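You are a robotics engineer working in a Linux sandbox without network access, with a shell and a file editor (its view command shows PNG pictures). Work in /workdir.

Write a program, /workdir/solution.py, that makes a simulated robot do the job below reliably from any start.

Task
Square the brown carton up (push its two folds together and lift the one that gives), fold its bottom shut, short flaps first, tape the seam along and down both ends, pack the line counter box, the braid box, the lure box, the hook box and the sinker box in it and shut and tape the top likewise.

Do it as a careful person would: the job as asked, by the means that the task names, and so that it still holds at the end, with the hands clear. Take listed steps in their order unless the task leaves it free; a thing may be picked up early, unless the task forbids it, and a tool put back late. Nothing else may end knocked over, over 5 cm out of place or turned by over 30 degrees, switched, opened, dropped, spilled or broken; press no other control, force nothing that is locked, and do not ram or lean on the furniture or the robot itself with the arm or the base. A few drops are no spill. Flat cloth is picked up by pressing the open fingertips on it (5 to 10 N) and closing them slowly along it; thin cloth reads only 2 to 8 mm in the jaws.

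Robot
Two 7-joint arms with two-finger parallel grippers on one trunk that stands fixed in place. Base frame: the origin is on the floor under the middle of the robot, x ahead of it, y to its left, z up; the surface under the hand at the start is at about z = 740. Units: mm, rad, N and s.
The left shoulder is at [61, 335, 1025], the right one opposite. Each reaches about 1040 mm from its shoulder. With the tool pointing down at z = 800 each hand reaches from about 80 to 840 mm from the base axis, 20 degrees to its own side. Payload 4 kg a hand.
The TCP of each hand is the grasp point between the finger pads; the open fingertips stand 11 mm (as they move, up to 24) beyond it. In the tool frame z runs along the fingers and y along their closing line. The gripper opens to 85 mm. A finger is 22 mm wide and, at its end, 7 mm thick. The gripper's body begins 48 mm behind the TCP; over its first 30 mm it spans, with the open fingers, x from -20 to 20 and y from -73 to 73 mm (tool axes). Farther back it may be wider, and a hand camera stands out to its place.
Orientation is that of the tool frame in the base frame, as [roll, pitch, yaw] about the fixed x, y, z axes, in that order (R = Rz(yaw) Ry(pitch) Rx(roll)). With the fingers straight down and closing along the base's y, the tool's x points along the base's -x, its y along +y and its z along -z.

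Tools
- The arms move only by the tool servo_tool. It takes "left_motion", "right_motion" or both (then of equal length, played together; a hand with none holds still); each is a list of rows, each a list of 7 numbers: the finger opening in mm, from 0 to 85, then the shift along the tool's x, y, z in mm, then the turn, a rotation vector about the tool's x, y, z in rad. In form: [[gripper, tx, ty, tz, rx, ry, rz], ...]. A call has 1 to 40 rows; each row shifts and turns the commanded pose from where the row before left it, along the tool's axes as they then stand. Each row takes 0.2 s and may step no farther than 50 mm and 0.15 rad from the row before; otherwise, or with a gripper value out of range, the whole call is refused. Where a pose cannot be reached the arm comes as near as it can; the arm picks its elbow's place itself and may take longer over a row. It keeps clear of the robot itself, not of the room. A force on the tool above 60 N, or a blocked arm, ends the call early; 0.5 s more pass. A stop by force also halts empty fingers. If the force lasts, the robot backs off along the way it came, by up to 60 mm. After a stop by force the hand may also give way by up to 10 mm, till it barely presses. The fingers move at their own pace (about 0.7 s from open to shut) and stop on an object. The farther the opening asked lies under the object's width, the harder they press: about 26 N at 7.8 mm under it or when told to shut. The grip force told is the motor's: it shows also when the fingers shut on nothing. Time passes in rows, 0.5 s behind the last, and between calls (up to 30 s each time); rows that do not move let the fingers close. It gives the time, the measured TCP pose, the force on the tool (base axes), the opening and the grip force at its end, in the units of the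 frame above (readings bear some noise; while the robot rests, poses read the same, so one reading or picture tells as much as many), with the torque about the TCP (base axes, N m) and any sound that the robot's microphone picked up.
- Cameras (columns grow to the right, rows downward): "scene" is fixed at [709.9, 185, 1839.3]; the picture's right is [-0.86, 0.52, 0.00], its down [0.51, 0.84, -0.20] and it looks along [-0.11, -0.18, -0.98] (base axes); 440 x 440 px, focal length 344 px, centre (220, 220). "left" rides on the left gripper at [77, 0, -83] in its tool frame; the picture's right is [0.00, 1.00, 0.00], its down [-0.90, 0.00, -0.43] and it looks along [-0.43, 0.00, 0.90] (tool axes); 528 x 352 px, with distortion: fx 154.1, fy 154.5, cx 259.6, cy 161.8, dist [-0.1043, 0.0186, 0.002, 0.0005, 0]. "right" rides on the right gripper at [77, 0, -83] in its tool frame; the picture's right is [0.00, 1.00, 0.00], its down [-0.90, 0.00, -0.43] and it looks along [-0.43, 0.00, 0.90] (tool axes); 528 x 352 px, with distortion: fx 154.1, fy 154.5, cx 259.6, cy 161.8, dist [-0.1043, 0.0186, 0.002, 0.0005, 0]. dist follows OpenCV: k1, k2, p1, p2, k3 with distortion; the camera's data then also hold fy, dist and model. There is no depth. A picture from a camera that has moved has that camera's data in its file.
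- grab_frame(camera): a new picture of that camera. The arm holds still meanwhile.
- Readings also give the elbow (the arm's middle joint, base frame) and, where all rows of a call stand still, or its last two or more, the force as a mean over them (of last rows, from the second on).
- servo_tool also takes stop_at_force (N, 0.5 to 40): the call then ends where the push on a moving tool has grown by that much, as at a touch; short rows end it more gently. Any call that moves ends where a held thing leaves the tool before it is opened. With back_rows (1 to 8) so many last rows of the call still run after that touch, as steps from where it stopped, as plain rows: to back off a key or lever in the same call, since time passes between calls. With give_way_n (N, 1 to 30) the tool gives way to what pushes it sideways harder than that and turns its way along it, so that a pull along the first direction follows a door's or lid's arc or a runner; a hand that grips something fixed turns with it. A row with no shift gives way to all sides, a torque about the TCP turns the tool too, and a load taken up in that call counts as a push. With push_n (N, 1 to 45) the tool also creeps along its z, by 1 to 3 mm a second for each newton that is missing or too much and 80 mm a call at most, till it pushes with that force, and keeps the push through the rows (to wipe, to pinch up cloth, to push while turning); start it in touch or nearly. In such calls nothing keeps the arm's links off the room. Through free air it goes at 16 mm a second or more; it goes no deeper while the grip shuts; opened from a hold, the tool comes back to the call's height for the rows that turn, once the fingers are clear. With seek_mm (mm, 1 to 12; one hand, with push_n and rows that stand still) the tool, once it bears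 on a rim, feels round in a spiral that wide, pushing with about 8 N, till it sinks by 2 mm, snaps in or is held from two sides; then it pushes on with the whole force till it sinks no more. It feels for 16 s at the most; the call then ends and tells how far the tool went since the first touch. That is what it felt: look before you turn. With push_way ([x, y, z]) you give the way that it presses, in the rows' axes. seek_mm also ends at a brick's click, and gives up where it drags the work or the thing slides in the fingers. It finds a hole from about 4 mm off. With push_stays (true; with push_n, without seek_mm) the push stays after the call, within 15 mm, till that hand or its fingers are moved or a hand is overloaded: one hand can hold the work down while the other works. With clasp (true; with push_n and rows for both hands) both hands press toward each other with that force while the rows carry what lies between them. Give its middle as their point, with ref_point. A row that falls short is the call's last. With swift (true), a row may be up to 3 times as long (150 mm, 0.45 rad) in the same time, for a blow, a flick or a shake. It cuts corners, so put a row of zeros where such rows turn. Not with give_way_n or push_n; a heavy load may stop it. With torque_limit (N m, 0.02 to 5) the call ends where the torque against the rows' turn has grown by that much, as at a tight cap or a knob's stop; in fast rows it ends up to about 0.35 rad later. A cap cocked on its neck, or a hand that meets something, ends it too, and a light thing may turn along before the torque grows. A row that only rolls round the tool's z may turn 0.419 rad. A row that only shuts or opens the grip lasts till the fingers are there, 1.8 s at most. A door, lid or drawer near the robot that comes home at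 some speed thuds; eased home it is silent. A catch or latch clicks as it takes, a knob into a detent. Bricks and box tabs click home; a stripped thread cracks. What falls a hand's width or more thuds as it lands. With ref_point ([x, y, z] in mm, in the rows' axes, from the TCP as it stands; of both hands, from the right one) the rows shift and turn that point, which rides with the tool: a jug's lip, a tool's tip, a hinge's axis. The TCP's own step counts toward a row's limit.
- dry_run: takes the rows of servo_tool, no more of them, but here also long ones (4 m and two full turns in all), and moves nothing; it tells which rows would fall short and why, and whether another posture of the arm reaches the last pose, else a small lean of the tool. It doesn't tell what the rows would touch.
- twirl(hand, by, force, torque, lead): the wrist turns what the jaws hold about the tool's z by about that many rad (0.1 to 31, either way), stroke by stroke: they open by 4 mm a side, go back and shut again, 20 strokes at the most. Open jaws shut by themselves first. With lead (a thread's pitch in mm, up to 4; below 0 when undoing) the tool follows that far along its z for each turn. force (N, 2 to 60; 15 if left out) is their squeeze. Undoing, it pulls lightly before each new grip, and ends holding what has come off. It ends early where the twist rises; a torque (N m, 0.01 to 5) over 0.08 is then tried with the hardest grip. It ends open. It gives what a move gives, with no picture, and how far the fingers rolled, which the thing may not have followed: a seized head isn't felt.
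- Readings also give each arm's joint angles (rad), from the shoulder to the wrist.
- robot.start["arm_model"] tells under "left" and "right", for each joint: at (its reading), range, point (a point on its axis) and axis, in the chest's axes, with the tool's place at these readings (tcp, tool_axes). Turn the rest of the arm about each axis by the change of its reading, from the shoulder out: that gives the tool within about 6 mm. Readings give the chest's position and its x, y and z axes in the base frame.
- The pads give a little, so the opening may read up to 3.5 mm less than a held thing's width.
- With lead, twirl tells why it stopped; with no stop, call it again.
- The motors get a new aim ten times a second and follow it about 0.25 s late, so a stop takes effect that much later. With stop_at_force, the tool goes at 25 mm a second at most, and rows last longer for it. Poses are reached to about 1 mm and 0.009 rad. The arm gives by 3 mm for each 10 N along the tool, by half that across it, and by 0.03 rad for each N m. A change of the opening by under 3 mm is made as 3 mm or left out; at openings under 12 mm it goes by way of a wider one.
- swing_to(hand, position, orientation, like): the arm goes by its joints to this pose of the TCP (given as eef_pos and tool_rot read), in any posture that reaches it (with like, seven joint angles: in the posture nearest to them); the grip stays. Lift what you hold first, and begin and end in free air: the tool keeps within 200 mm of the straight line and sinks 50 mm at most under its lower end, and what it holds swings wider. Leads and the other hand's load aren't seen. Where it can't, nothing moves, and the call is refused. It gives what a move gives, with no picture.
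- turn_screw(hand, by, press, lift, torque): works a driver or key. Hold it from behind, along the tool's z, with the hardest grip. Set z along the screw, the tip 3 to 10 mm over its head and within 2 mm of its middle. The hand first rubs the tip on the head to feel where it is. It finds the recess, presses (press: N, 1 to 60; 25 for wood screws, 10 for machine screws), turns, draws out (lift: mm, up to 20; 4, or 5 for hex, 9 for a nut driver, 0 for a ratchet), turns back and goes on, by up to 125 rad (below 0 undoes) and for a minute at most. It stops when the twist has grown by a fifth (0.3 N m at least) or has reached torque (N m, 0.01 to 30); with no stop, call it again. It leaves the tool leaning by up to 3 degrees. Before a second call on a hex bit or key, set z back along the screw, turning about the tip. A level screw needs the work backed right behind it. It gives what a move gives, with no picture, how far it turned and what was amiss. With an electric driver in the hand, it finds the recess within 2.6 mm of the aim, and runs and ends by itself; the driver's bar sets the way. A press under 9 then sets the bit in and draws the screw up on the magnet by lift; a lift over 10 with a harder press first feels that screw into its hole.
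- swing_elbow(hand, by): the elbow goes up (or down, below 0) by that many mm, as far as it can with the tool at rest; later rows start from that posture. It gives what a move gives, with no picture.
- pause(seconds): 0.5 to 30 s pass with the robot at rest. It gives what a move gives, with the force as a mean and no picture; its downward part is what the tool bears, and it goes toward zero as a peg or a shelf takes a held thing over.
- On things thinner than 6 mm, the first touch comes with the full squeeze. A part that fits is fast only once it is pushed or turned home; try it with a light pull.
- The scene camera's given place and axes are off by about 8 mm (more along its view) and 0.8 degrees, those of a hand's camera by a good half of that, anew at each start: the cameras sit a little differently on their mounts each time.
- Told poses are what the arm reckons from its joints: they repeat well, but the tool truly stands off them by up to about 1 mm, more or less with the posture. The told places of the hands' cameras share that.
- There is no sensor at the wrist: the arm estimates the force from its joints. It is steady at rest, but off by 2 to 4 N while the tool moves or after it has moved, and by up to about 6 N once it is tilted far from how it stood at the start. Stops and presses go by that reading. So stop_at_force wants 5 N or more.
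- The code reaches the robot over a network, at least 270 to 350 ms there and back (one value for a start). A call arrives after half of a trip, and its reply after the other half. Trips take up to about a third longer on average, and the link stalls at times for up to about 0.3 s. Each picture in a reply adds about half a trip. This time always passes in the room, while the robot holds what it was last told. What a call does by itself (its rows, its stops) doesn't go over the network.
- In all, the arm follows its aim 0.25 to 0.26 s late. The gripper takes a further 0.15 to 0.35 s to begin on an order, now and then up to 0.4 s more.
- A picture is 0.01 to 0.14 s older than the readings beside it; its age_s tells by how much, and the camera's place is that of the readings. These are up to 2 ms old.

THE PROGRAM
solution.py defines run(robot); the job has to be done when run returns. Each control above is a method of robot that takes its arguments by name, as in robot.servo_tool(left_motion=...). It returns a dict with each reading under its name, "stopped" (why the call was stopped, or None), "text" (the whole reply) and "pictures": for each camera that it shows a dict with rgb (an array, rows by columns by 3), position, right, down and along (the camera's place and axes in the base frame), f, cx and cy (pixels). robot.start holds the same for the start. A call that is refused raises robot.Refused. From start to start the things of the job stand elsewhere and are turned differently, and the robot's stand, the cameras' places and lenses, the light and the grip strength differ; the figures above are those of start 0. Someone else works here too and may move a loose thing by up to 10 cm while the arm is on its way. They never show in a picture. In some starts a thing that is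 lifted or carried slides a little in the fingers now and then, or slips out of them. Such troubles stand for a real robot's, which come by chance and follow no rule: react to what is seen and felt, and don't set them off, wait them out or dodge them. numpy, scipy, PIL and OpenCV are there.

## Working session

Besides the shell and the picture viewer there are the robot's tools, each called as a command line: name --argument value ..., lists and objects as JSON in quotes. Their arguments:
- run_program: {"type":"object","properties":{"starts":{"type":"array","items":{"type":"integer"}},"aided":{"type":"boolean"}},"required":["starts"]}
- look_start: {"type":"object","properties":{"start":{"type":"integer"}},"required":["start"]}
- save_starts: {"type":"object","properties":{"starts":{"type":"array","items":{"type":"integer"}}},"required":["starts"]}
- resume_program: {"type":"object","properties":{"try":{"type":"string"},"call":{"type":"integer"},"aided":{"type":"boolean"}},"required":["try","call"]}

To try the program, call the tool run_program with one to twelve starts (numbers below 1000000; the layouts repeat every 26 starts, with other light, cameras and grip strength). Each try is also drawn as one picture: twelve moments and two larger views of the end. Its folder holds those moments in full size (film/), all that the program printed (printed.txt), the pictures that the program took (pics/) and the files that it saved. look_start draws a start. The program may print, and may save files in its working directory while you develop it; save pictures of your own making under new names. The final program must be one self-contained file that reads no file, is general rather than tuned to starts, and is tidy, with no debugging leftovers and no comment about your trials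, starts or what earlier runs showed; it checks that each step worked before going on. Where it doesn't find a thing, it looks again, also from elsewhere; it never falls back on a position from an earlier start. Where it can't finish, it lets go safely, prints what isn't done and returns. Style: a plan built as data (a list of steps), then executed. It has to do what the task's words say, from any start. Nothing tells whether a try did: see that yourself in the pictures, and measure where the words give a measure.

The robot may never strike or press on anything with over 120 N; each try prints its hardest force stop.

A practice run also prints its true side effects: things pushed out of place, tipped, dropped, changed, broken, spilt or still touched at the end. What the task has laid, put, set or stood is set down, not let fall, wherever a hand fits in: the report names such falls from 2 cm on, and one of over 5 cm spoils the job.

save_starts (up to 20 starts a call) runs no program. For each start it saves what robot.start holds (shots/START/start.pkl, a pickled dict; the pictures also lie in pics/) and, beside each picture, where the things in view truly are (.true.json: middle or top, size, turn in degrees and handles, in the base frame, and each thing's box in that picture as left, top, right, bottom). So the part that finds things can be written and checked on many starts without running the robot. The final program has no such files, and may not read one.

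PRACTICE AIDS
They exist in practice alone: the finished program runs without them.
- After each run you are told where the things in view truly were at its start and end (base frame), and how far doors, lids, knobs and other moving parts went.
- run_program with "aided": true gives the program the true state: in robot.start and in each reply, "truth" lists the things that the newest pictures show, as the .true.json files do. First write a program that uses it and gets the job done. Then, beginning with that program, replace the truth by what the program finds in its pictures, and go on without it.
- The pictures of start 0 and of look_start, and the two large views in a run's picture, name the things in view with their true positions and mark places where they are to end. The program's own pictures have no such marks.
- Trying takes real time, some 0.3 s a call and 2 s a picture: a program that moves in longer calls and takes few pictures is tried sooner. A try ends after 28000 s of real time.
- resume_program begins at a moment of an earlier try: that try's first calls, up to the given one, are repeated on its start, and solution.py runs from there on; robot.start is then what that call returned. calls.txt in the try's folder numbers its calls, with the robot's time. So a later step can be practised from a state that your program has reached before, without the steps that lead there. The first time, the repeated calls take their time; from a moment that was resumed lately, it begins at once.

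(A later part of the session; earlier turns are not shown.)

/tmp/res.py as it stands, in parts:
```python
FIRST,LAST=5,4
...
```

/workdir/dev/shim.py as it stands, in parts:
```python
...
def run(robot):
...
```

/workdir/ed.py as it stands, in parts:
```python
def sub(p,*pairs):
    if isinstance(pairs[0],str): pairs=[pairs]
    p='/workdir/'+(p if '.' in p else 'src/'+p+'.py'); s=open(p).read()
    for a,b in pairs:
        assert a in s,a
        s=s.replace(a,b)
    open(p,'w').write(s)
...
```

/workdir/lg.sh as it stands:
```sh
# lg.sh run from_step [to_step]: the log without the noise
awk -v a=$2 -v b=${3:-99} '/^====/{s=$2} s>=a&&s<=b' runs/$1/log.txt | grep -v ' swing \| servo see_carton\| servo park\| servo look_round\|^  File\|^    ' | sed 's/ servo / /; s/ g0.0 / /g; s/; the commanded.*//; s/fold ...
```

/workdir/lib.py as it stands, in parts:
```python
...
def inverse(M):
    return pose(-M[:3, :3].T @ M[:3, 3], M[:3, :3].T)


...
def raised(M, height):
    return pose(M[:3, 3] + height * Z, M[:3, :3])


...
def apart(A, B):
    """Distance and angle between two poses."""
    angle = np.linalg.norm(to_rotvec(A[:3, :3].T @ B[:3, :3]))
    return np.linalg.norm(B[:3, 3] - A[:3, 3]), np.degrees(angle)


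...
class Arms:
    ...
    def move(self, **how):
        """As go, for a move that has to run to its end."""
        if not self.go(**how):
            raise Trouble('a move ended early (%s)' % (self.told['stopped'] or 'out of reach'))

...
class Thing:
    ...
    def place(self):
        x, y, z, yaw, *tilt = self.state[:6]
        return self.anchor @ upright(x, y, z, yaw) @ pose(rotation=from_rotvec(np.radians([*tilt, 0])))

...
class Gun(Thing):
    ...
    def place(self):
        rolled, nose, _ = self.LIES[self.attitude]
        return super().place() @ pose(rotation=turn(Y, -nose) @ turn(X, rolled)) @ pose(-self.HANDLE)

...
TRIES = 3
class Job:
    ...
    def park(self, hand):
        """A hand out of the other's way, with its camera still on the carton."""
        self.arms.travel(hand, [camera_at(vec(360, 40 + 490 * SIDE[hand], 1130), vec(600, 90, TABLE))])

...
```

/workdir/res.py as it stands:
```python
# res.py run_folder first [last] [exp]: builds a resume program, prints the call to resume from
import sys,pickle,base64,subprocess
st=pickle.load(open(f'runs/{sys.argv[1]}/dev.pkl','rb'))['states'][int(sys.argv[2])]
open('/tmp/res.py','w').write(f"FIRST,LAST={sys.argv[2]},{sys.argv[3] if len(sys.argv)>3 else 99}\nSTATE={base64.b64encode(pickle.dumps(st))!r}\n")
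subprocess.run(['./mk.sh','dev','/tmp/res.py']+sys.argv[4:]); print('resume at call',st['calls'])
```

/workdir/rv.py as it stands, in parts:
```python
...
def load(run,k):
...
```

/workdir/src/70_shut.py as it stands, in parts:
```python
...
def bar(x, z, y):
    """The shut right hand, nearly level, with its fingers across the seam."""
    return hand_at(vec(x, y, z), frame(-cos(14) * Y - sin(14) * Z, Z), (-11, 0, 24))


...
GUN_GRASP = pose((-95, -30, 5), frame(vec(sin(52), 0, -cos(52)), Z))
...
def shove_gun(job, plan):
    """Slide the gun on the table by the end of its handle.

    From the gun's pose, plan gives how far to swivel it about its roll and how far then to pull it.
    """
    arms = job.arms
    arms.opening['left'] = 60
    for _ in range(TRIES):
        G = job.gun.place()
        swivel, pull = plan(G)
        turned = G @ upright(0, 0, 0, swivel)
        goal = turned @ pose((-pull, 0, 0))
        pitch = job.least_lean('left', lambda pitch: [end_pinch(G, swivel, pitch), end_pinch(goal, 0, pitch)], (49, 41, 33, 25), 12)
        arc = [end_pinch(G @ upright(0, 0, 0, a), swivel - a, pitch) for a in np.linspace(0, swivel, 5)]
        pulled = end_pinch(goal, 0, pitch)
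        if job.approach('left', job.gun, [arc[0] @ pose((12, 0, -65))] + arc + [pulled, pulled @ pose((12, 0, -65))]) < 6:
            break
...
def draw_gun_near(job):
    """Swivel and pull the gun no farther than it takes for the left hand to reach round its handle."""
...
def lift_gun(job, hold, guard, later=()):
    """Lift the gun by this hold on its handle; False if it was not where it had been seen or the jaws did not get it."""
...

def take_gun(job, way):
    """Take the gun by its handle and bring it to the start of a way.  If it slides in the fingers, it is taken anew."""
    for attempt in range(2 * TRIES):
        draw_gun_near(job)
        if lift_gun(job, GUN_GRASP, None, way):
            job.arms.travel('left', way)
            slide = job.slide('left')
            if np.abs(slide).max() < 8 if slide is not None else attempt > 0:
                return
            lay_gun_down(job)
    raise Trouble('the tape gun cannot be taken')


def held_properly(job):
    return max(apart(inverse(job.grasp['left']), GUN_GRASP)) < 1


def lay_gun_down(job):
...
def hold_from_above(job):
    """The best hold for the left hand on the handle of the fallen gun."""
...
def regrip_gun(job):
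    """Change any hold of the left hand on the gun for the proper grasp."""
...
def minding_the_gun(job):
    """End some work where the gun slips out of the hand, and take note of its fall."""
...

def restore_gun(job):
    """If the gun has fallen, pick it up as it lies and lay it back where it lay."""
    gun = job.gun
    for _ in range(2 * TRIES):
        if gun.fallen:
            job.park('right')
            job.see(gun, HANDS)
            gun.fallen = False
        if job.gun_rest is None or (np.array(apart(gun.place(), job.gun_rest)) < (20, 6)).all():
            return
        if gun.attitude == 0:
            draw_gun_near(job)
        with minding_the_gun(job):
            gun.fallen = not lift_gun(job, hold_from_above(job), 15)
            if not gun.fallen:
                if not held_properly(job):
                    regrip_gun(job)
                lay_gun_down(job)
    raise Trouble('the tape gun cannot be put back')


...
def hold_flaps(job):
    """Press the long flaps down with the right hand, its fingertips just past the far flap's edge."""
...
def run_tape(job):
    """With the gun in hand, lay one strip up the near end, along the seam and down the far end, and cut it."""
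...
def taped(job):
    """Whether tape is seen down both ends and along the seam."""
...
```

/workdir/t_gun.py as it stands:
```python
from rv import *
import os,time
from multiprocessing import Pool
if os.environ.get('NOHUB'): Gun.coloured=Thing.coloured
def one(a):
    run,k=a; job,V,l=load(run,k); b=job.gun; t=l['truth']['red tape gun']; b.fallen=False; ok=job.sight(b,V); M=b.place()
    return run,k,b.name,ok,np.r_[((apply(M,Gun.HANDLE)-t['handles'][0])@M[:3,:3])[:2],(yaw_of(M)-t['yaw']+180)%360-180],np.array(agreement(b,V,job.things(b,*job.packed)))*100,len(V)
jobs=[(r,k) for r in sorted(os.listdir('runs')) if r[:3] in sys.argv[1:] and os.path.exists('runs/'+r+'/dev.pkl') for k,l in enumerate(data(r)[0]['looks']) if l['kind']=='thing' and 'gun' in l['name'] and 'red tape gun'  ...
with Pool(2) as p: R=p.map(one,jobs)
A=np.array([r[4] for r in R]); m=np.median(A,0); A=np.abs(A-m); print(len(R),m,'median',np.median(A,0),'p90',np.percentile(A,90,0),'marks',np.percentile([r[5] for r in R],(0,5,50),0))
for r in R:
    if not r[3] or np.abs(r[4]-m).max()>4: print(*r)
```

```bash
cd /workdir && cat src/20_arms.py; cat dev/shim.py; cat mk.sh
```

```text
# ---------------------------------------------------------------- the arms

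WRIST = 309.5                 # from the wrist's centre to the TCP
LENS = vec(77, 0, -83)        # the hand camera in the tool frame
DOWN = frame(-Z, X)


def tip(opening):
    """How far the fingertips stand beyond the TCP."""
    return 24 - 57 * (1 - np.sqrt(1 - (opening / 114 - 0.11) ** 2))


def wrist(M):
    return M[:3, 3] - WRIST * M[:3, 2]


def hand_at(place, rotation, point):
    """The tool pose that brings this point of the hand to a place."""
    return pose(place - rotation @ np.asarray(point, float), rotation)


def hand_on(place, normal, rotation, opening=0):
    """The tool pose in which the fingertips' nearest edge touches a surface."""
    stand_off = 11 * abs(normal @ rotation[:, 0]) + (opening / 2 + 7) * abs(normal @ rotation[:, 1])
    return hand_at(place + stand_off * normal, rotation, (0, 0, tip(opening)))


def camera_at(place, target, up=Z):
    return hand_at(place, frame(target - place, up), LENS)


def hand_points(opening):
    """Points on the hand's outline in the tool frame."""
    half, end = opening / 2, tip(opening)
    lower, upper = min(half + 33, 73), 63 + opening / 9
    profile = np.array([(11, half, end), (11, half + 7, end), (11, half + 9, -12), (18, half + 12, -18),
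                        (18, lower, -21), (18, upper, -78)])
    finger = [*np.linspace(profile[:-1], profile[1:], 4).reshape(-1, 3), (20, 15, -48)]
    fittings = [(64, 13, -95), (88, 13, -82), (99, 13, -100), (-56, 22, -80), (-56, 22, -116),
                (50, 47, -140), (84, 16, -140), (84, 47, -140), (84, 47, -162)]
    return np.array([(sx * x, sy * y, z) for x, y, z in finger for sx in (1, -1) for sy in (1, -1)]
                    + [(x, sy * y, z) for x, y, z in fittings for sy in (1, -1)]
                    + [(39 * cos(a), 39 * sin(a), -s) for s in range(100, 290, 20) for a in range(0, 360, 45)], float)


class Chain:
    """Kinematics of one arm."""

    def __init__(self, start, hand):
        model = start['arm_model'][hand]
        chest = pose(start['chest position'], np.array(start['chest axes']).T)
        self.zero = np.array(model['at'])
        self.low, self.high = np.array(model['range']).T
        self.points = apply(chest, model['point'])
        self.axes = np.array([chest[:3, :3] @ unit(axis) for axis in model['axis']])
        x, _, z = np.array(model['tool_axes'])
        self.tool = chest @ pose(model['tcp'], frame(z, x))
        self.shoulder = self.points[1]

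    def forward(self, q):
        """The tool's pose, and each joint's place and axis."""
        R, shift = np.eye(3), np.zeros(3)
        points, axes = np.empty((7, 3)), np.empty((7, 3))
        for i in range(7):
            points[i], axes[i] = R @ self.points[i] + shift, R @ self.axes[i]
            R = R @ from_rotvec(self.axes[i] * (q[i] - self.zero[i]))
            shift = points[i] - R @ self.points[i]
        return pose(shift, R) @ self.tool, points, axes

    def solve(self, goal, q, rounds, centring=0.0):
        """Joint angles near q that reach the goal, or None."""
        low, high = self.low + 0.03, self.high - 0.03
        for k in range(rounds):
            M, points, axes = self.forward(q)
            error = np.r_[(goal[:3, 3] - M[:3, 3]) / 300, to_rotvec(goal[:3, :3] @ M[:3, :3].T)]
            if np.linalg.norm(error) < 1e-3 and (k > 8 or not centring):
                break
            J = np.vstack([np.cross(axes, M[:3, 3] - points).T / 300, axes.T])
            pull = -centring * ((2 * q - low - high) / (high - low)) ** 5 * (np.arange(7) != 3)
            for _ in range(2):
                step = pull + J.T @ np.linalg.solve(J @ J.T + 1e-3 * np.eye(6), error - J @ pull)
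                stuck = ((q >= high) & (step > 0)) | ((q <= low) & (step < 0))
                if not stuck.any():
                    break
                J = J * ~stuck
            q = np.clip(q + step * min(1, 0.4 / (np.abs(step).max() + 1e-9)), low, high)
        return q if np.linalg.norm(error) < 7e-3 else None

    def follow(self, path, q):
        """The postures along a path, or None where it leaves the arm's reach."""
        track = [q]
        for A, B in zip(path, path[1:]):
            count = in_steps(A, B, 60, 18)
            for i in range(count):
                q = self.solve(between(A, B, (i + 1) / count), q, 16)
                if q is None:
                    return None
                track.append(q)
        return np.array(track)

    def joint_room(self, track):
        """How near a joint comes to its end."""
        return np.minimum(track - self.low, self.high - track).min()

    def ease(self, track, taken):
        """A mark for postures: high for joints far from their ends, a bent wrist, an elbow up and out, and a free arm."""
        room = min(self.joint_room(track), 0.15 + np.abs(track[:, 5]).min() / 2)
        links = np.array([self.links(q) for q in track[::-2]])
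        free = distances(links.reshape(-1, 3), taken).min() - 48
        outwards = np.cross(Z, links[:, -1] - self.shoulder) * np.sign(self.shoulder[1])
        elbow_out = ((links[:, 3] - self.shoulder) * outwards).sum(axis=1) / np.linalg.norm(outwards, axis=1)
        return (min(room, 0.35) + min(links[:, 3, 2].min() - 1250, 0) / 1000 + min(elbow_out.min() + 60, 0) / 800
                + min(free - 30, 0) / 150)

    def links(self, q):
        """Points along the arm from the middle of the upper arm to the wrist."""
        joints = self.forward(q)[1]
        return np.vstack([np.linspace(joints[2], joints[3], 4), np.linspace(joints[3], joints[5], 7)])

    def postures(self, path, now, taken=()):
        """Marks and postures at the start of a path from which it can be followed, the best first."""
        seeds = [vec(a, 0.8, -a, 1.2, b, c, d) for a in (-0.5, 0.5) for b, c in ((0, 1), (0, -1), (1.8, 1), (-1.8, 1))
                 for d in (-1.8, 1.8)]
        found = []
        for seed in [now] + seeds:
            q = self.solve(path[0], seed, 60, centring=0.1)
            if q is not None and q[1] > -0.3 and all(np.abs(q - other).max() > 0.3 for _, other in found):
                track = self.follow(path, q)
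                if track is not None:
                    change = 0.07 * np.abs(q - now)[:6].max() + 0.01 * abs(q - now)[6]
                    found.append((self.ease(track, taken) - change, q))
        return sorted(found, key=lambda item: -item[0])

    def legs(self, a, b):
        """The straight way between two postures, in pieces over which the tool keeps near a straight line."""
        if np.abs(b - a).max() < 1e-6:
            return []
        track = np.linspace(a, b, 3 + int(np.abs(b - a).max() / 0.1))
        places = np.array([self.forward(q)[0][:3, 3] for q in track])
        strays = np.linalg.norm(places - np.linspace(places[0], places[-1], len(track)), axis=1).max()
        if strays < 160 and places[:, 2].min() > places[[0, -1], 2].min() - 35:
            return [track]
        return self.legs(a, (a + b) / 2) + self.legs((a + b) / 2, b)

    def spare_reach(self, *poses):
        """How much farther the arm could stretch at the worst of these tool poses."""
        return min(728 - np.linalg.norm(wrist(M) - self.shoulder) for M in poses)


class Arms:
    """Moves the two arms and keeps what they last told."""

    def __init__(self, robot, obstacles):
        self.robot, self.obstacles = robot, obstacles
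        self.chain = {hand: Chain(robot.start, hand) for hand in HANDS}
        self.told = robot.start
        self.aim = {hand: self.pose(hand) for hand in HANDS}
        self.opening = dict.fromkeys(HANDS, 85)
        self.load = dict.fromkeys(HANDS, ())      # blocks in the tool frame of what each hand carries
        self.least_width = dict.fromkeys(HANDS, 0)
        self.margin = 25                          # how far a way through free air keeps off things

    def pose(self, hand):
        return pose(self.told[hand + '_eef_pos'], Rotation.from_euler('xyz', self.told[hand + '_tool_rot']).as_matrix())

    def joints(self, hand):
        return np.array(self.told[hand + '_joint angles'])

    def force(self, hand):
        return np.array(self.told[hand + '_force'])

    def width(self, hand):
        return self.told[hand + '_grip_width']

    def heard(self, sound):
        """Whether this was the last sound of the last call."""
        return bool(re.search(r'heard:.*%s\W*$' % sound, self.told['text'], re.MULTILINE))

    def body(self, hand, posture=None):
        """Blocks that hold the arm and its hand, as they stand or in another posture."""
        M, joints, _ = self.chain[hand].forward(self.joints(hand) if posture is None else posture)
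        M = self.pose(hand) if posture is None else M
        half = self.width(hand) / 2
        return [rod(joints[1], joints[3], 55), rod(joints[3], joints[5], 50),
                block(M, (-45, 45), (-45, 45), (-WRIST - 45, -80)), block(M, (-56, 99), (-30, 30), (-162, -85)),
                block(M, (-20, 20), (-72, 72), (-85, -46))] + [
                part for side in (1, -1) for part in (block(M, (-20, 20), (side * (half - 12), side * 72), (-46, -15)),
                                                      block(M, (-11, 11), (side * half, side * (half + 9)), (-15, 22)))]

    def note(self, reply, **aims):
        """Take in the reply to a call that was to bring hands to these poses.  False if it did not."""
        self.told = reply
        arrived = not reply['stopped'] and 'out of reach' not in reply['text']
        self.aim.update(aims if arrived else {hand: self.pose(hand) for hand in aims})
        for hand in HANDS:
            if self.load[hand] and self.width(hand) < self.least_width[hand]:
                self.load[hand] = ()
                raise Lost('the %s hand has lost what it held' % hand)
        return arrived

    def wait(self, seconds):
        for left in np.arange(seconds, 0, -30):
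            self.note(self.robot.pause(seconds=float(min(left, 30))))

    def stopped_idly(self, hands):
        """Whether the last call ended only because a pushing finger lost touch or a joint fell behind."""
        why = self.told['stopped'] or ''
        unloaded = all(np.linalg.norm(self.force(hand)) < 12 for hand in hands)
        return 'left the tool' in why or ('blocked' in why and unloaded)

    def rows(self, hand, poses):
        steps = [inverse(A) @ B for A, B in zip([self.aim[hand]] + poses, poses)]
        return [[float(v) for v in (self.opening[hand], *S[:3, 3], *to_rotvec(S[:3, :3]))] for S in steps]

    def go(self, speed=150, spin=34, rest=0, guard=None, **ways):
        """Lead the named hands through poses together, at mm/s and degrees/s.  False if it ended early."""
        ways = {hand: way if isinstance(way, list) else [way] for hand, way in ways.items()}
        plan = {hand: [self.aim[hand]] for hand in ways}
        for k in range(max(map(len, ways.values()))):
            legs = {hand: (plan[hand][-1], way[min(k, len(way) - 1)]) for hand, way in ways.items()}
            count = max(in_steps(*leg, speed / 5, spin / 5) for leg in legs.values())
            for hand, leg in legs.items():
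                plan[hand] += [between(*leg, (i + 1) / count) for i in range(count)]
        plan = {hand: poses[1:] + poses[-1:] * rest for hand, poses in plan.items()}
        options = {'stop_at_force': guard} if guard else {}
        stops = 0
        while all(plan.values()):
            reply = self.robot.servo_tool(**{hand + '_motion': self.rows(hand, poses[:40]) for hand, poses in plan.items()},
                                          **options)
            if self.note(reply, **{hand: poses[:40][-1] for hand, poses in plan.items()}):
                plan = {hand: poses[40:] for hand, poses in plan.items()}
            elif stops < 4 and self.stopped_idly(plan):
                stops, row = stops + 1, max(0, int(re.search(r'row (\d+)', reply['stopped']).group(1)) - 1)
                plan = {hand: [between(self.aim[hand], poses[row], s) for s in (0.2, 0.4, 0.6, 0.8)] + poses[row:]
                        for hand, poses in plan.items()}
            else:
                return False
        return True

    def move(self, **how):
        """As go, for a move that has to run to its end."""
        if not self.go(**how):
            raise Trouble('a move ended early (%s)' % (self.told['stopped'] or 'out of reach'))

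    def grip(self, **openings):
        self.opening.update(openings)
        self.go(rest=4, **{hand: self.aim[hand] for hand in openings})

    def reaches(self, hand, path):
        """Whether the robot itself can follow a path from its present posture."""
        poses = [self.aim[hand]] + path
        legs = [i + 1 for i in range(len(path))]
        length = np.cumsum([apart(poses[i - 1], poses[i]) for i in legs], axis=0)
        count = min(40, int(((length[:, 0] < 3900) & (length[:, 1] < 700)).sum()))
        reply = self.robot.dry_run(**{hand + '_motion': self.rows(hand, path[:count])})
        return 'would fall short: row' not in reply['text']

    def clear(self, hand, track):
        """Whether arm, hand and load keep off everything in these postures; near the ends less room will do."""
        other, chain = OTHER[hand], self.chain[hand]
        blocks = self.obstacles() + self.body(other) + [(self.pose(other) @ M, half) for M, half in self.load[other]]
        shape = np.vstack([hand_points(self.opening[hand]), outline(self.load[hand], 4)])
        points = np.array([np.vstack([chain.links(q), apply(chain.forward(q)[0], shape)]) for q in track])
        room = distances(points.reshape(-1, 3), blocks).reshape(len(track), -1)
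        room = np.minimum(room[:, :11].min(axis=1) - 48, room[:, 11:].min(axis=1))
        needs = [min(room[end] - 3, room[end] / 2) + np.linalg.norm(points[:, 11] - points[end, 11], axis=1) / 5
                 for end in (0, -1)]
        return room[-1] > -5 and (room >= np.minimum(np.minimum(*needs), self.margin)).all()

    def roomy(self, hand, poses):
        """The first of these poses that is within reach and well off everything, or the nearest to that."""
        blocks, shape = self.obstacles() + self.body(OTHER[hand]), hand_points(self.opening[hand])
        return max(poses, key=lambda M: min(self.chain[hand].spare_reach(M), 5,
                                            distances(apply(M, shape), blocks).min() - 25))

    def aloft(self, hand, M, height):
        """A pose raised, and drawn towards the shoulder as far as it takes to stay within reach."""
        chain = self.chain[hand]
        toward = unit((chain.shoulder - M[:3, 3]) * (1, 1, 0))
        poses = [pose(height * Z + back * toward) @ M for back in range(0, 200, 10)]
        return next((M for M in poses if chain.spare_reach(M) > 10), poses[-1])

    def travel(self, hand, path, later=(), others=()):
        """Bring a hand through free air to the start of a path.

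        The posture has to suit all of the path.  As far as can be, it also suits the later poses
        and leaves the other arm room for the poses named as others.
        """
        other = OTHER[hand]
        taken = self.body(other)
        for _, q in self.postures(other, others)[:1] if others else ():
            taken += self.body(other, q) + self.body(other, self.chain[other].follow(others, q)[-1])
        near = distances(apply(path[0], hand_points(self.opening[hand])), self.obstacles()).min() < 70
        leads = [[self.aloft(hand, path[0], height)] for height in (90, 180)]
        for lift, margin in ((0, 25), (130, 25), (0, 10), (130, 10), (0, 2)):
            self.margin = margin
            if lift:
                self.glide(hand, [self.aloft(hand, self.aim[hand], lift)], -1)
            if self.glide(hand, path, -1 if self.load[hand] else 0.15, later, taken):
                return
            best = self.postures(hand, path, later, taken)
            if best and best[0][0] < 0.25 and self.glide(hand, path, best[0][0] - 0.05, later, taken):
                return
            for lead in (*leads, []) if near else ([], *leads):
                goals = self.postures(hand, lead + path, later, taken) if lead else best
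                if self.swing(hand, lead + path, goals) and (not lead or self.glide(hand, path, -1)):
                    return
            if self.glide(hand, path, -1):
                return
        raise NoWay('the %s arm finds no way to %s' % (hand, path[0][:3, 3].round()))

    def postures(self, hand, path, later=(), taken=()):
        """Marks and postures for a path and the later poses, or failing that for the path alone."""
        chain, now = self.chain[hand], self.joints(hand)
        return later and chain.postures([*path, *later], now, taken) or chain.postures(path, now, taken)

    def glide(self, hand, path, ease, later=(), taken=()):
        """Go to the start of a path in the present posture, if that is good for it."""
        chain, start, goal = self.chain[hand], self.aim[hand], path[0]
        top = max(start[2, 3], goal[2, 3])
        for extra in (None, 0, 50, 100, 170):
            via = [] if extra is None else [self.aloft(hand, M, top + extra - M[2, 3]) for M in (start, goal)]
            lead = chain.follow([start] + via + [goal], self.joints(hand))
            if lead is None or not self.clear(hand, lead):
                continue
            rest = chain.follow([*path, *later], lead[-1])
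            if rest is not None and chain.ease(rest, taken) > ease and self.reaches(hand, via + path):
                return self.go(**{hand: via + [goal]}, speed=220, spin=40)
        return False

    def swing(self, hand, path, goals):
        """Go to the start of a path by the joints, into one of these marked postures.

        On the way the arm may be raised by some share towards a pose in which the hand is high above everything.
        Postures with a joint near its end are left out, for the robot may take another one in their stead.
        """
        chain, now = self.chain[hand], self.joints(hand)
        room = max(self.margin, 12) / 100
        goals = [q for _, q in goals if np.delete(np.minimum(q - chain.low, chain.high - q), 3).min() > room]
        for goal, lift in itertools.product(goals[:3], (0, 0.5, 1)):
            high = [q + lift * (vec(0, 0.3, 0, 1.3, 0, 0, 0) - q) * (0, 1, 0, 1, 0, 0, 0) for q in (now, goal)]
            legs = [leg for a, b in zip([now] + high, high + [goal]) for leg in chain.legs(a, b)]
            if not self.clear(hand, np.concatenate(legs)):
                continue
            for leg in legs:
                M = path[0] if leg is legs[-1] else chain.forward(leg[-1])[0]
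                try:
                    reply = self.robot.swing_to(hand=hand, position=M[:3, 3].tolist(), like=leg[-1].tolist(),
                                                orientation=Rotation.from_matrix(M[:3, :3]).as_euler('xyz').tolist())
                except self.robot.Refused:
                    break
                if not self.note(reply, **{hand: M}) or np.abs(self.joints(hand) - leg[-1]).max() > 0.6:
                    return False
            else:
                return self.reaches(hand, path)
            if leg is not legs[0]:
                return False
        return False

# ================= dev shim
import pickle, base64, time, traceback
np.set_printoptions(precision=1, suppress=True, linewidth=200, sign=' ')
FIRST, LAST, STATE, OVERRIDE = 0, 99, None, False
class Dev: log=None; truth={}; calls=0; pics=0; looks=[]; step=-1; states={}; t=0; worst={}
def LOG(*a): print(*a, file=Dev.log, flush=True)
def I(v): return ' '.join('%.0f' % x for x in np.ravel(v))
class Proxy:
    def __init__(s, r):
        s._r=r; s.Refused=r.Refused; s.start=dict(r.start)
        if 'left_eef_pos' not in s.start: s.start=dict(r.pause(seconds=0.5)); Dev.calls+=1
        for k in START0: s.start.setdefault(k, START0[k])
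        if STATE: s.start['pictures']={c:dict(rgb=np.full((20,20,3),99,np.uint8)) for c in MOUNT_SPREAD}
    def __getattr__(s, n):
        f=getattr(s._r, n)
        def g(**k):
            Dev.calls+=1
            try: r=f(**k)
            except s.Refused as e:
                Dev.calls-=1; LOG(Dev.calls, n, 'REFUSED', str(e)[:60], I(k.get('position',[])), I(100*np.array(k.get('like',[])))); raise
            if n=='grab_frame':
                r['pictures'][k['camera']]['number']=Dev.pics; Dev.pics+=1
                Dev.truth.update({t['name'].replace('brown carton ',''): t for t in r.get('truth', [])})
            elif n=='dry_run':
                if 'would fall short: row' in r['text']: LOG(Dev.calls,'dry', re.search(r'would fall short: (.{0,70})', r['text']).group(1))
            else:
                Dev.t=r['time_s']; hs=[h for h in HANDS if h+'_motion' in k or k.get('hand')==h] or HANDS
                fr=traceback.extract_stack(); who=[x for x in fr if x.name not in ('g','go','move','grip','travel','glide','swing','wait','stand_by','roll','squeeze')][-1]
                x=[l for l in r['text'].split('\n') if 'heard' in l or 'out of reach' in l]
                LOG(Dev.calls, '%.0fs'%r['time_s'], n[:5], who.name, *['%s %s F %s g%.1f'%(h[0].upper(), I(r[h+'_eef_pos']), I(r[h+'_force']), r[h+'_grip_width'])+(' q[%s]'%I(100*np.array(r[h+'_joint angles']))) for h in hs], ('LIKE '+I(100*(np.array(r[k['hand']+'_joint angles'])-k['like']))+' elbow %.0f'%Dev.job.arms.chain[k['hand']].forward(k['like'])[1][3,2]) if n=='swing_to' and np.abs(np.array(r[k['hand']+'_joint angles'])-k['like']).max()>0.25 else '', ('STOP %d '%len(k.get(hs[0]+'_motion',[]))+r['stopped'][:60]) if r['stopped'] else '', *[l[:110] for l in x])
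            return r
        return g
def model_points(al):
    a = np.radians(al); w = vec(-np.cos(a), 0, np.sin(a)); o = vec(np.sin(a), 0, np.cos(a)); P = {}
    for nm, c, h in (('front', vec(110, 0, -2), 51), ('back', vec(110, 0, 2) + 150 * w, 51), ('right', 75 * w - 2 * o, 47), ('left', vec(220, 0, 0) + 75 * w + 2 * o, 47)):
        P[nm + ' bottom flap'] = c + h * Y; P[nm + ' top flap'] = c - h * Y
    P['right wall'] = vec(0, 0, 0); P['back wall'] = 150 * w; P['left wall'] = 150 * w + 220 * X
    return P, w
def true_carton(c):
    t=Dev.truth; al=[t[k]['now'] if k!='back wall' else 180-t[k]['now'] for k in t if k.endswith('wall')]
    al=al[0] if al else getattr(Dev,'al',90); Dev.al=al
    P,w=model_points(al); ks=[k for k in P if k in t]
    if len(ks)<3: return None
    A,B=np.array([P[k] for k in ks]),np.array([t[k]['pivot'] for k in ks])
    u,sv,vt=np.linalg.svd((B-B.mean(0)).T@(A-A.mean(0))); R=u@np.diag([1,1,np.linalg.det(u@vt)])@vt
    if sv[1]<500: return None
    F=pose(B.mean(0)-R@A.mean(0),R); s=c.state.copy()
    if c.lying:
        M=F@pose((35,0,0)); s[[0,1,3,6]]=M[0,3],M[1,3],yaw_of(M),al
        return s, np.degrees(np.arccos(min(1,R[2,2])))
    K=F@pose(P['left wall']/2); x=K[:3,0]*np.sign(K[:3,0]@c.place()[:3,0]); W=upright(*K[:3,3],np.degrees(np.arctan2(x[1],x[0])))
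    d=W[:3,:3].T@R@w; d*=np.sign(d[1]); s[:7]=*W[:3,3],yaw_of(W),0,0,np.degrees(np.arctan2(d[1],d[0]))
    for k in ks:
        if k.endswith('flap'):
            p=apply(inverse(W),t[k]['pivot']); side=(0 if p[0]>0 else 2) if abs(p[0])>90 else (1 if p[1]>0 else 3)
            s[(7 if p[2]>0 else 11)+side]=t[k]['now']
    return s, np.degrees(np.arccos(min(1,abs(R[2,1]))))
def snapshot(job): return pickle.dumps({'v2':1}|{k:(v.__dict__ if isinstance(v,Thing) else {n:b.__dict__ for n,b in v.items()} if k=='boxes' else [b.name for b in v] if k=='packed' else {h:b.name for h,b in v.items()} if k=='held' else v) for k,v in job.__dict__.items() if k not in ('robot','arms')})
def restore(job, data):
    d=pickle.loads(data); job.carton.__dict__.update(d.pop('carton')); job.gun.__dict__.update(d.pop('gun'))
    g=job.gun
    if not d.pop('v2',0) and not g.attitude:
        if np.allclose(g.anchor,np.eye(4)): g.put(Thing.place(g))
        else: g.hold(Thing.place(g))
    for n,b in d.pop('boxes').items(): job.boxes[n].__dict__.update({k:v for k,v in b.items() if k!='paint'})
    all_={t.name:t for t in (job.carton,job.gun,*job.boxes.values())}
    job.packed=[all_[n] for n in d.pop('packed')]; job.held={h:all_[n] for h,n in d.pop('held').items()}; job.__dict__.update(d)
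_take,_sc,_sight,_glimpse,_inside=Job.take,Job.sight_carton,Job.sight,Job.glimpse,see_inside
def take(job,*cameras,**kw):
    Dev.truth={}; n=Dev.pics; V=_take(job,*cameras,**kw); arms=job.arms.body('left')+job.arms.body('right')
    for i,v in enumerate(V): v.meta=(v.camera,n+i,arms)
    Dev.looks.append(dict(kind='take',step=Dev.step,views=[v.meta for v in V],job=snapshot(job),truth=dict(Dev.truth),gain=kw.get('gain',1))); Dev.last=V
    return V
def sight_carton(job,views,unknown):
    c=job.carton; rec=Dev.looks[-1]; rec.update(kind='carton',unknown=unknown); t0=time.process_time(); ok=_sc(job,views,unknown); t=true_carton(c)
    msg='  SEE carton #%d %s %.0fs a%.2f  %s | %s'%(len(Dev.looks)-1,'' if ok else 'FAIL',time.process_time()-t0,agreement(c,views)[0],I(c.state[[0,1,3]]),I(c.state[6:11]))
    if t:
        rec['true']=t[0]; e=c.state-t[0]; e[:2]=e[:2]@turn(Z,c.state[3])[:2,:2]; big=max(np.abs(e[:2]).max()/5,abs(e[3])/2.5,abs(e[6])/5,np.abs(e[7:11]).max()/9)
        msg+=' err %s | %s tilt %.0f %s'%(e[[0,1,3]],I(e[6:11]),t[1],'BAD' if big>1 else '')
        if OVERRIDE and (big>1 or not ok): c.state[:]=t[0]; ok=True; print('bad carton look',len(Dev.looks)-1,'step',Dev.step)
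    LOG(msg); return ok
def thing_error(b):
    t=Dev.truth.get(b.name,Dev.truth.get('red '+b.name))
    if t and isinstance(b,Gun): return np.r_[(apply(b.place(),[(-125,-30,0)])[0]-t['handles'][0])@b.place()[:3,:3],(b.state[3]-t['yaw']+180)%360-180,t['tilt']]
    if not t or not isinstance(b,Box): return None
    M=b.place(); return np.r_[(M[:3,3]-t['centre'])@M[:3,:3],(yaw_of(M)-t['yaw']+90)%180-90,t.get('tilt',0)]
def sight(job,thing,views):
    Dev.looks[-1].update(kind='thing',name=thing.name); t0=time.process_time(); ok=_sight(job,thing,views); e=thing_error(thing)
    LOG('  SEE %s #%d %s %.0fs a%s %s'%(thing.name+(' att%d'%thing.attitude if thing.fallen or thing.attitude else ''),len(Dev.looks)-1,'' if ok else 'FAIL',time.process_time()-t0,I(100*np.array(agreement(thing,views,job.things(thing,*job.packed)))),thing.state[[0,1,3]]),'' if e is None else 'err %s'%e)
    if OVERRIDE and e is not None and (not ok or np.abs(e[[0,1,3]]).max()>5):
        t=Dev.truth[thing.name]; thing.put(upright(*t['centre'],t['yaw'])); ok=True; print('bad box look',len(Dev.looks)-1)
    return ok
def glimpse(job,hand):
    r=_glimpse(job,hand); th=job.held[hand]; Dev.looks[-1].update(kind='held',hand=hand); t=Dev.truth.get(th.name)
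    LOG('  SEE held #%d'%(len(Dev.looks)-1),th.name,r,I(100*np.array(agreement(th,Dev.last))),t and apply(inverse(job.arms.pose(hand)@job.grasp[hand]),t['centre']))
    return r
def see_inside(job,box,hand):
    r=_inside(job,box,hand); Dev.looks[-1].update(kind='inside',name=box.name); e=thing_error(box)
    LOG('  SEE inside #%d'%(len(Dev.looks)-1),box.name,r,I(100*np.array(agreement(box,Dev.last,job.carton.blocks()))),'at',I(apply(inverse(job.carton.middle()),box.place()[:3,3])),'%.0f'%((box.state[3]-job.carton.state[3]+90)%180-90),'err',e)
    return r
Job.take,Job.sight_carton,Job.sight,Job.glimpse=take,sight_carton,sight,glimpse
def after_step(job):
    if Dev.step==0:
        Dev.truth={k:v for l in Dev.looks for k,v in l['truth'].items()}; t=true_carton(job.carton)
        LOG('  mounts',*[np.round(m,1) for m in job.mounts.values()]); LOG('  gun',job.gun.state[[0,1,3]])
        if t: LOG('  flat err',(job.carton.state-t[0])[[0,1,3]],*[(b.name[:2],None if thing_error(b) is None else thing_error(b)[[0,1,3]]) for b in job.boxes.values()])
def extra(job): pass
def logged(step):
    def f(*a):
        try: return step(*a)
        except Exception as e: LOG('  TROUBLE',repr(e),[x.name for x in traceback.extract_tb(e.__traceback__)]); raise
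    return f
def run(robot):
    Dev.log=open('log.txt','w'); job=Job(Proxy(robot)); Dev.job=job
    if STATE:
        st=pickle.loads(base64.b64decode(STATE)); restore(job,st['job']); job.arms.opening=st['opening']; job.arms.aim=st['aim']; job.arms.load=st['load']; job.first_glimpse=getattr(job,'first_glimpse',{}); Dev.calls+=st['calls']
        job.arms.chain={h:Chain(st['model'],h) for h in HANDS}; model=st['model']
    else: model={k:job.robot.start[k] for k in START0}
    try:
        for Dev.step,(name,step,*details) in list(enumerate(PLAN))[FIRST:LAST+1]:
            LOG('==== %d %s'%(Dev.step,name))
            if not carry_out(job,name,logged(step),*details): raise Trouble('not done')
            after_step(job)
            Dev.states[Dev.step+1]=dict(job=snapshot(job),opening=dict(job.arms.opening),aim=dict(job.arms.aim),load=dict(job.arms.load),calls=Dev.calls,model=model)
        extra(job); print('done',Dev.step)
    except Exception as e:
        print('FAILED step',Dev.step,repr(e)[:200]); LOG(traceback.format_exc())
    pickle.dump(dict(looks=Dev.looks,states=Dev.states),open('dev.pkl','wb'))
#!/bin/bash
# mk.sh: final; mk.sh dev [exp.py]: with the shim
cd /workdir
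if [ "$1" = dev ]; then shift
{ cat src/*.py; python3 - <<'P'
import pickle
d=pickle.load(open('/workdir/shots/0/start.pkl','rb'))
print('\nSTART0 =',{k:d[k] for k in ('arm_model','chest position','chest axes')})
P
cat dev/shim.py "$@"; } > solution.py
else cat src/*.py > solution.py; fi
cat src/*.py > lib.py
python3 -m py_compile solution.py
```

```bash
cd /workdir && time python t_gun.py 066 068 069
```

```text
118 [ 5.4 -0.5 -0.5] median [0.7 0.8 0.3] p90 [2.1 2.1 0.8] marks [[10.6 -7.3]
 [58.9 43.2]
 [65.8 61.3]]
066_start124 3 tape gun False [ 36.1 -41.5  -1.9] [12.2 -7.3] 3
069_start554 109 tape gun False [  41.9 -114.     1.7] [11.3 -0.9] 3
069_start554 110 tape gun False [  41.9 -114.     1.7] [10.6  0. ] 3
069_start554 115 tape gun False [  41.9 -114.     1.7] [10.9  0. ] 3
real	0m32.914s
user	1m0.768s
sys	0m2.242s
```

```bash
cd /workdir && cat ed.py && python - <<'P'
from ed import *
sub('src/70_shut.py','''def restore_gun(job):
    """If the gun has fallen, pick it up as it lies and lay it back where it lay."""''','''def restore_gun(job, for_use=False):
    """If the gun has fallen, pick it up as it lies and lay it back where it lay.  For use it only has to lie handy."""''')
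sub('src/70_shut.py','''        if job.gun_rest is None or (np.array(apart(gun.place(), job.gun_rest)) < (20, 6)).all():
            return
        if gun.attitude == 0:
            draw_gun_near(job)
        with minding_the_gun(job):
            gun.fallen = not lift_gun(job, hold_from_above(job), 15)
            if not gun.fallen:
                if not held_properly(job):
                    regrip_gun(job)''','''        if job.gun_rest is None or (np.array(apart(gun.place(), job.gun_rest)) < (20, 6)).all():
            return
        if gun.attitude == 0:
            draw_gun_near(job)
        hold = hold_from_above(job)
        if for_use and proper(hold) and (np.array(apart(gun.place(), job.gun_rest)) < (150, 20)).all():
            return
        with minding_the_gun(job):
            gun.fallen = not lift_gun(job, hold, 15)
            if not gun.fallen:
                if not proper(hold):
                    regrip_gun(job)''')
sub('src/70_shut.py','''def held_properly(job):
    return max(apart(inverse(job.grasp['left']), GUN_GRASP)) < 1
''','''def proper(hold):
    return max(apart(hold, GUN_GRASP)) < 1
''')
sub('src/90_plan.py',"held_properly(job)","proper(inverse(job.grasp['left']))")
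sub('src/70_shut.py','''    arms = job.arms
    restore_gun(job)
    for _ in range(TRIES):
        W = hold_flaps(job)''','''    arms, strips = job.arms, 0
    for _ in range(2 * TRIES):
        restore_gun(job, for_use=True)
        W = hold_flaps(job)''')
sub('src/70_shut.py','''            take_gun(job, way)
            run_tape(job)
            lay_gun_down(job)
        arms.move(right=[raised(arms.aim['right'], 30), W @ bar(0, 130, 100)])
        restore_gun(job)
        if taped(job):
            return
    raise''','''            take_gun(job, way)
            strips += 1
            run_tape(job)
            lay_gun_down(job)
        arms.move(right=[raised(arms.aim['right'], 30), W @ bar(0, 130, 100)])
        if strips:
            restore_gun(job)
            if taped(job):
                return
        if strips == TRIES:
            break
    raise''')
P
grep -n "held_properly" -r src dev *.py | grep -v "^lib\|^solution\|old_"; bash lg.sh 069_start554 16 | cut -c1-200 | tail -120
```

```text
def sub(p,*pairs):
    if isinstance(pairs[0],str): pairs=[pairs]
    p='/workdir/'+(p if '.' in p else 'src/'+p+'.py'); s=open(p).read()
    for a,b in pairs:
        assert a in s,a
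        s=s.replace(a,b)
    open(p,'w').write(s)
def cut(p,a,b,new):
    """replace from a up to (not including) b; b None = end"""
    p='/workdir/'+(p if '.' in p else 'src/'+p+'.py'); s=open(p).read(); i=s.index(a); j=len(s) if b is None else s.index(b,i)
    open(p,'w').write(s[:i]+new+s[j:])
==== 16 tape the top
  SEE carton #87  3s a0.73  606 122 104 | 93 89 52 87 51 err [ 0.3 -0.7 -0.1] | 0 -0 -1 -1 -1 tilt 0 
483 1074s hold_flaps R 601 162 931 F 1 1 -5  
484 1077s hold_flaps R 603 162 861 F 2 1 5  
  SEE carton #88  2s a0.66  606 122 104 | 92 89 85 81 89 err [ 0.  -0.6  0.1] | -1 -1 -0 -9 -1 tilt 0 
491 1089s approach L 851 181 842 F -1 -1 2 g60.7  
  SEE tape gun #89  0s a64 72 [888.6 138.3 -48.4] err [ 5.1  0.2  0.  -0.4  0. ]
494 1092s lift_gun L 880 149 808 F -0 1 2 g60.7  
495 1094s lift_gun L 908 116 774 F -1 -1 2 g60.7  
496 1096s lift_gun L 908 116 775 F 0 0 1 g22.0  
  SEE held #90 tape gun [-2.2 -0.8  0.8 -1.7 -0.1 -0.5] 73 60 None
498 1102s lift_gun L 842 191 924 F 0 -0 -3 g22.0  
500 1107s take_gun L 646 -61 1023 F 1 0 -1 g22.0  
  SEE held #91 tape gun [ 15.5   0.2 -20.2  -1.6  -0.4  -2.3] 61 31 None
503 1113s lay_gun_down L 842 192 924 F 0 -2 -3 g22.0  
  SEE held #92 tape gun [  7.5   0.2 -13.2  -1.7  -0.   -0.6] 72 49 None
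505 1118s lay_gun_down L 901 128 797 F -0 -0 -2 g22.0  
506 1120s lay_gun_down L 903 125 788 F -1 -2 1 g22.0  
507 1123s let_go L 902 125 787 F -1 -1 2 g60.7  
508 1126s lay_gun_down L 844 188 856 F 0 0 2 g60.7  
  SEE tape gun #93  0s a65 70 [890.3 138.8 -48.7] err [ 5.4 -0.3  0.  -0.7  0. ]
512 1129s approach L 854 181 843 F 0 0 2 g60.7  
  SEE tape gun #94  0s a64 73 [890.5 138.3 -48.6] err [ 5.9 -0.5  0.  -0.6  0. ]
515 1133s lift_gun L 882 149 809 F 1 -0 1 g60.7  
516 1135s lift_gun L 910 116 775 F 1 0 2 g60.7  
517 1138s lift_gun L 910 116 776 F -2 2 3 g22.0  
  SEE held #95 tape gun [-3.5 -0.7 -0.5 -1.6 -0.2 -0.8] 73 60 None
519 1142s lift_gun L 864 170 834 F -1 1 0  STOP 23 stopped in row 13 (left hand): the held thing left the tool;
520 1144s let_go L 864 170 834 F -1 1 0 g60.5  
521 1146s tape_seam R 490 93 945 F 3 2 -2  
  SEE tape gun att0 #96  11s a58 55 [ 846.8  192.8  307.9] err [ 3.6 -0.6  0.  -1.1  0. ]
528 1169s approach L 812 236 840 F 1 -0 1 g60.5  
  SEE tape gun #97  0s a65 77 [ 847.7  191.3  308.4] err [ 5.4 -0.8  0.  -0.6  0. ]
531 1172s lift_gun L 839 202 807 F 1 -1 2 g60.5  
532 1176s lift_gun L 866 168 774 F -1 0 1 g60.5  
533 1178s lift_gun L 866 168 774 F -0 -2 5 g22.4  
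  SEE held #98 tape gun [-3.5 -0.6  1.1 -1.8 -0.2 -0.5] 73 60 None
535 1185s lift_gun L 804 246 925 F -0 -1 -3 g22.4  
537 1187s lay_gun_down L 842 191 924 F 0 -0 -3 g22.4  
  SEE held #99 tape gun [-3.5 -0.3  1.2 -1.7 -0.  -0.6] 70 60 None
539 1192s lay_gun_down L 906 120 782 F 0 1 -1 g22.4  
540 1193s lay_gun_down L 909 118 774 F -0 -1 -1 g22.4  
541 1196s let_go L 909 118 773 F -2 2 2 g60.5  
542 1198s lay_gun_down L 852 180 840 F -0 0 2 g60.5  
  SEE tape gun #100  0s a65 77 [889.4 139.1 -48.4] err [ 5.2 -0.1  0.  -0.4  0. ]
546 1204s taped L 512 391 871 F -1 -1 1 g60.1  
548 1207s taped R 649 -162 874 F 2 -1 -2  
  SEE carton #101  0s a0.47  606 122 104 | 92 89 84 80 93 err [ 0.3 -0.5  0.1] | -1 -0 31 -9 40 tilt 0 BAD
  SEE carton #103  3s a0.67  606 122 104 | 93 90 52 85 53 err [ 0.4 -0.6  0.1] | 0 2 -1 -4 -0 tilt 0 
560 1221s hold_flaps R 647 -165 1003 F 1 1 -3  
562 1226s hold_flaps R 646 -166 1134 F -0 -1 -4  
  TROUBLE NoWay('the right arm finds no way to [ 599.  162.  931.]') ['f', 'tape_seam', 'hold_flaps', 'travel']
563 1233s withdraw L 456 469 1066 F 0 1 1 g60.5  
566 1239s withdraw R 651 -227 1184 F 1 0 -6  
  SEE carton #104  7s a0.73  606 122 104 | 93 88 52 87 52 err [ 0.2 -0.4 -0.1] | 0 -1 -1 -1 -1 tilt 0 
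  SEE carton #105  3s a0.73  606 122 104 | 93 89 52 88 52 err [ 0.3 -0.5 -0.1] | 0 -0 -1 -1 -1 tilt 0 
585 1274s hold_flaps R 600 161 931 F 1 2 -3  
586 1277s hold_flaps R 602 162 861 F 2 -1 6  
  SEE carton #106  2s a0.64  606 122 104 | 92 90 85 78 89 err [ 0.1 -0.5  0.3] | -1 -0 -1 -12 -1 tilt 0 BAD
591 1285s approach L 853 181 842 F 0 0 2 g60.5  
  SEE tape gun #107  0s a65 71 [889.2 139.1 -48.4] err [ 5.  -0.2  0.  -0.4  0. ]
594 1288s lift_gun L 881 149 808 F -0 -0 1 g60.5  
595 1290s lift_gun L 909 117 774 F -2 -1 2 g60.5  
596 1292s lift_gun L 909 117 775 F -1 -0 2 g22.0  
  SEE held #108 tape gun [-3.4 -0.3 -0.  -1.7 -0.2 -0.7] 72 60 None
598 1299s lift_gun L 844 192 924 F 0 -2 -1  STOP 23 stopped in row 23 (left hand): the held thing left the tool; heard: thud
599 1303s let_go L 843 190 924 F 0 -1 0 g60.1  
600 1305s tape_seam R 490 92 945 F 2 -0 -2  
  SEE tape gun att0 #109 FAIL 5s a11 -1 [823.7 213.9 -48.3] err [  41.9 -114.    -3.     1.7   90. ]
607 1321s see L 615 435 984 F 0 0 3 g60.1  
609 1324s see R 616 -156 991 F 2 0 -4  
  SEE tape gun att0 #110 FAIL 6s a11 0 [823.7 213.9 -48.3] err [  41.9 -114.    -3.     1.7   90. ]
614 1334s see L 543 369 985 F 2 0 2 g60.1  
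616 1336s see R 543 -91 990 F 1 2 -3  
  SEE tape gun att0 #111 FAIL 6s a10 0 [823.7 213.9 -48.3] 
621 1346s see L 474 298 985 F 0 0 4 g60.1  
623 1350s see R 474 -20 989 F 1 1 -2  
  SEE tape gun att0 #112 FAIL 5s a10 0 [823.7 213.9 -48.3] 
  TROUBLE Trouble('the tape gun is not to be seen') ['f', 'tape_seam', 'restore_gun', 'see']
627 1361s withdraw L 426 327 1042 F 1 -0 3 g60.1  
630 1368s withdraw R 426 -48 1047 F 1 0 -4  
  SEE carton #113  7s a0.71  606 122 104 | 93 88 51 88 52 err [ 0.1 -0.8  0. ] | 0 -0 -2 -1 -1 tilt 0 
  SEE tape gun att0 #114 FAIL 5s a14 -1 [823.7 213.9 -48.3] 
647 1406s see L 614 436 984 F -1 -1 1 g60.1  
649 1409s see R 615 -154 985 F -0 -1 -6  
  SEE tape gun att0 #115 FAIL 6s a11 0 [823.7 213.9 -48.3] err [  41.9 -114.    -3.     1.7   90. ]
654 1419s see L 543 369 985 F -2 2 2 g60.1  
656 1421s see R 543 -90 986 F -1 -1 -3  
  SEE tape gun att0 #116 FAIL 5s a9 0 [823.7 213.9 -48.3] 
661 1431s see L 474 299 985 F -1 1 3 g60.1  
663 1433s see R 474 -19 985 F 1 -1 -4  
  SEE tape gun att0 #117 FAIL 5s a11 0 [823.7 213.9 -48.3] 
  TROUBLE Trouble('the tape gun is not to be seen') ['f', 'tape_seam', 'restore_gun', 'see']
667 1445s withdraw L 426 327 1043 F -0 1 2 g60.1  
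670 1451s withdraw R 427 -47 1044 F 2 1 -5  
  SEE carton #118  7s a0.72  606 122 104 | 93 88 51 88 52 err [ 0.2 -0.8  0.1] | 0 -0 -2 -1 -1 tilt 0 
Traceback (most recent call last):
<run_path>.Trouble: not done
```

```bash
cd /workdir && python - <<'P'
from ed import *
sub('src/70_shut.py','''            if taped(job):
                return
        if strips == TRIES:
            break
''','''            if taped(job):
                return
            job.park('right')
        if strips == TRIES:
            break
''')
sub('dev/shim.py',"job.arms.aim=st['aim'];","job.arms.aim=st['aim'] or job.arms.aim;")
P
cat > res2.py <<'P'
# res2.py run_folder step look call [last] [exp]: resume in mid step from the job as it was at a look
import sys,pickle,base64,subprocess
d=pickle.load(open(f'runs/{sys.argv[1]}/dev.pkl','rb')); st=dict(d['states'][int(sys.argv[2])])
st.update(job=d['looks'][int(sys.argv[3])]['job'],aim=None,opening={'left':60,'right':0},load={'left':(),'right':()},calls=int(sys.argv[4]))
open('/tmp/res.py','w').write(f"FIRST,LAST={sys.argv[2]},{sys.argv[5] if len(sys.argv)>5 else 99}\nSTATE={base64.b64encode(pickle.dumps(st))!r}\n")
subprocess.run(['./mk.sh','dev','/tmp/res.py']+sys.argv[6:]); print('resume at call',st['calls'])
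P
python res2.py 069_start554 16 109 600; sed -n 595,606p runs/069_start554/calls.txt | cut -c1-160; ls runs/069_start554
```

```text
resume at call 600
595 1290.1 s servo_tool
596 1292.5 s servo_tool
597 1292.9 s grab_frame
598 1299.3 s servo_tool
599 1302.8 s servo_tool
600 1305.0 s servo_tool
601 1305.3 s dry_run
602 1311.0 s servo_tool
603 1311.5 s grab_frame
604 1312.0 s grab_frame
605 1312.6 s grab_frame
606 1318.1 s dry_run
calls.txt
dev.pkl
film
film.png
log.txt
pics
printed.txt
solution.py
```

resume_program --try "069_start554" --call 600 --aided true

```text
start 554: the program ran to its end; ended at 1566 s after 106 calls; force stops 0; side effects: none; picture: runs/070_start554/film.png
truly, at the start (base frame, mm): line counter box middle [550.0, -197.0, 760.0], turned 93.0 degrees; brown carton inside top [618.0, 234.0, 818.0], turned -112.0 degrees; braid box middle [465.0, -103.0, 758.0], turned 135.0 degrees; lure box middle [409.0, 95.0, 754.0], turned -100.0 degrees; hook box middle [298.0, 1.0, 752.0], turned 160.0 degrees; sinker box middle [630.0, -94.0, 754.0], turned -65.0 degrees; brown carton left bottom flap middle [594.0, 282.0, 748.0], turned to 0.0 degrees (shut 90.0, open 0.0); brown carton front bottom flap middle [577.0, 251.0, 742.0], turned to 0.0 degrees (shut 90.0, open 0.0); brown carton back bottom flap middle [521.0, 112.0, 751.0], turned to 0.0 degrees (shut 90.0, open 0.0); brown carton left wall middle [673.0, 250.0, 748.0], turned to 2.0 degrees (shut 90.0, open 0.0); brown carton back wall middle [603.0, 78.0, 751.0], turned to 178.0 degrees (shut 90.0, open 0.0); brown carton left top flap middle [751.0, 218.0, 748.0], turned to 0.0 degrees (shut 90.0, open 0.0)
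truly, at the end (base frame, mm): brown carton middle [680.0, 144.0, 792.0], turned -77.0 degrees; brown carton left wall middle [580.0, 232.0, 792.0], turned to 87.6 degrees (shut 90.0, open 0.0); brown carton left top flap middle [590.0, 195.0, 839.0], turned to 90.0 degrees (shut 90.0, open 0.0)
truly, parts that move: brown carton left bottom flap turns from 90 (shut) to 0 (open) degrees: 0 at the start, 0 to 134.2 on the way, 89.7 at the end; brown carton front bottom flap turns from 90 (shut) to 0 (open) degrees: 0 at the start, 0 to 90.3 on the way, 90 at the end; brown carton back bottom flap turns from 90 (shut) to 0 (open) degrees: 0 at the start, -2.4 to 90.3 on the way, 90 at the end; brown carton left wall turns from 90 (shut) to 0 (open) degrees: 2 at the start, 2 to 135 on the way, 87.6 at the end; brown carton back wall turns from 90 (shut) to 0 (open) degrees: 178 at the start, 45 to 178 on the way, 92.4 at the end; brown carton left top flap turns from 90 (shut) to 0 (open) degrees: 0 at the start, 0 to 130.8 on the way, 90 at the end; brown carton front top flap turns from 90 (shut) to 0 (open) degrees: 0 at the start, 0 to 90.3 on the way, 90.3 at the end; brown carton back top flap turns from 90 (shut) to 0 (open) degrees: 0 at the start, -3.3 to 90.3 on the way, 90.2 at the end
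done 18
```

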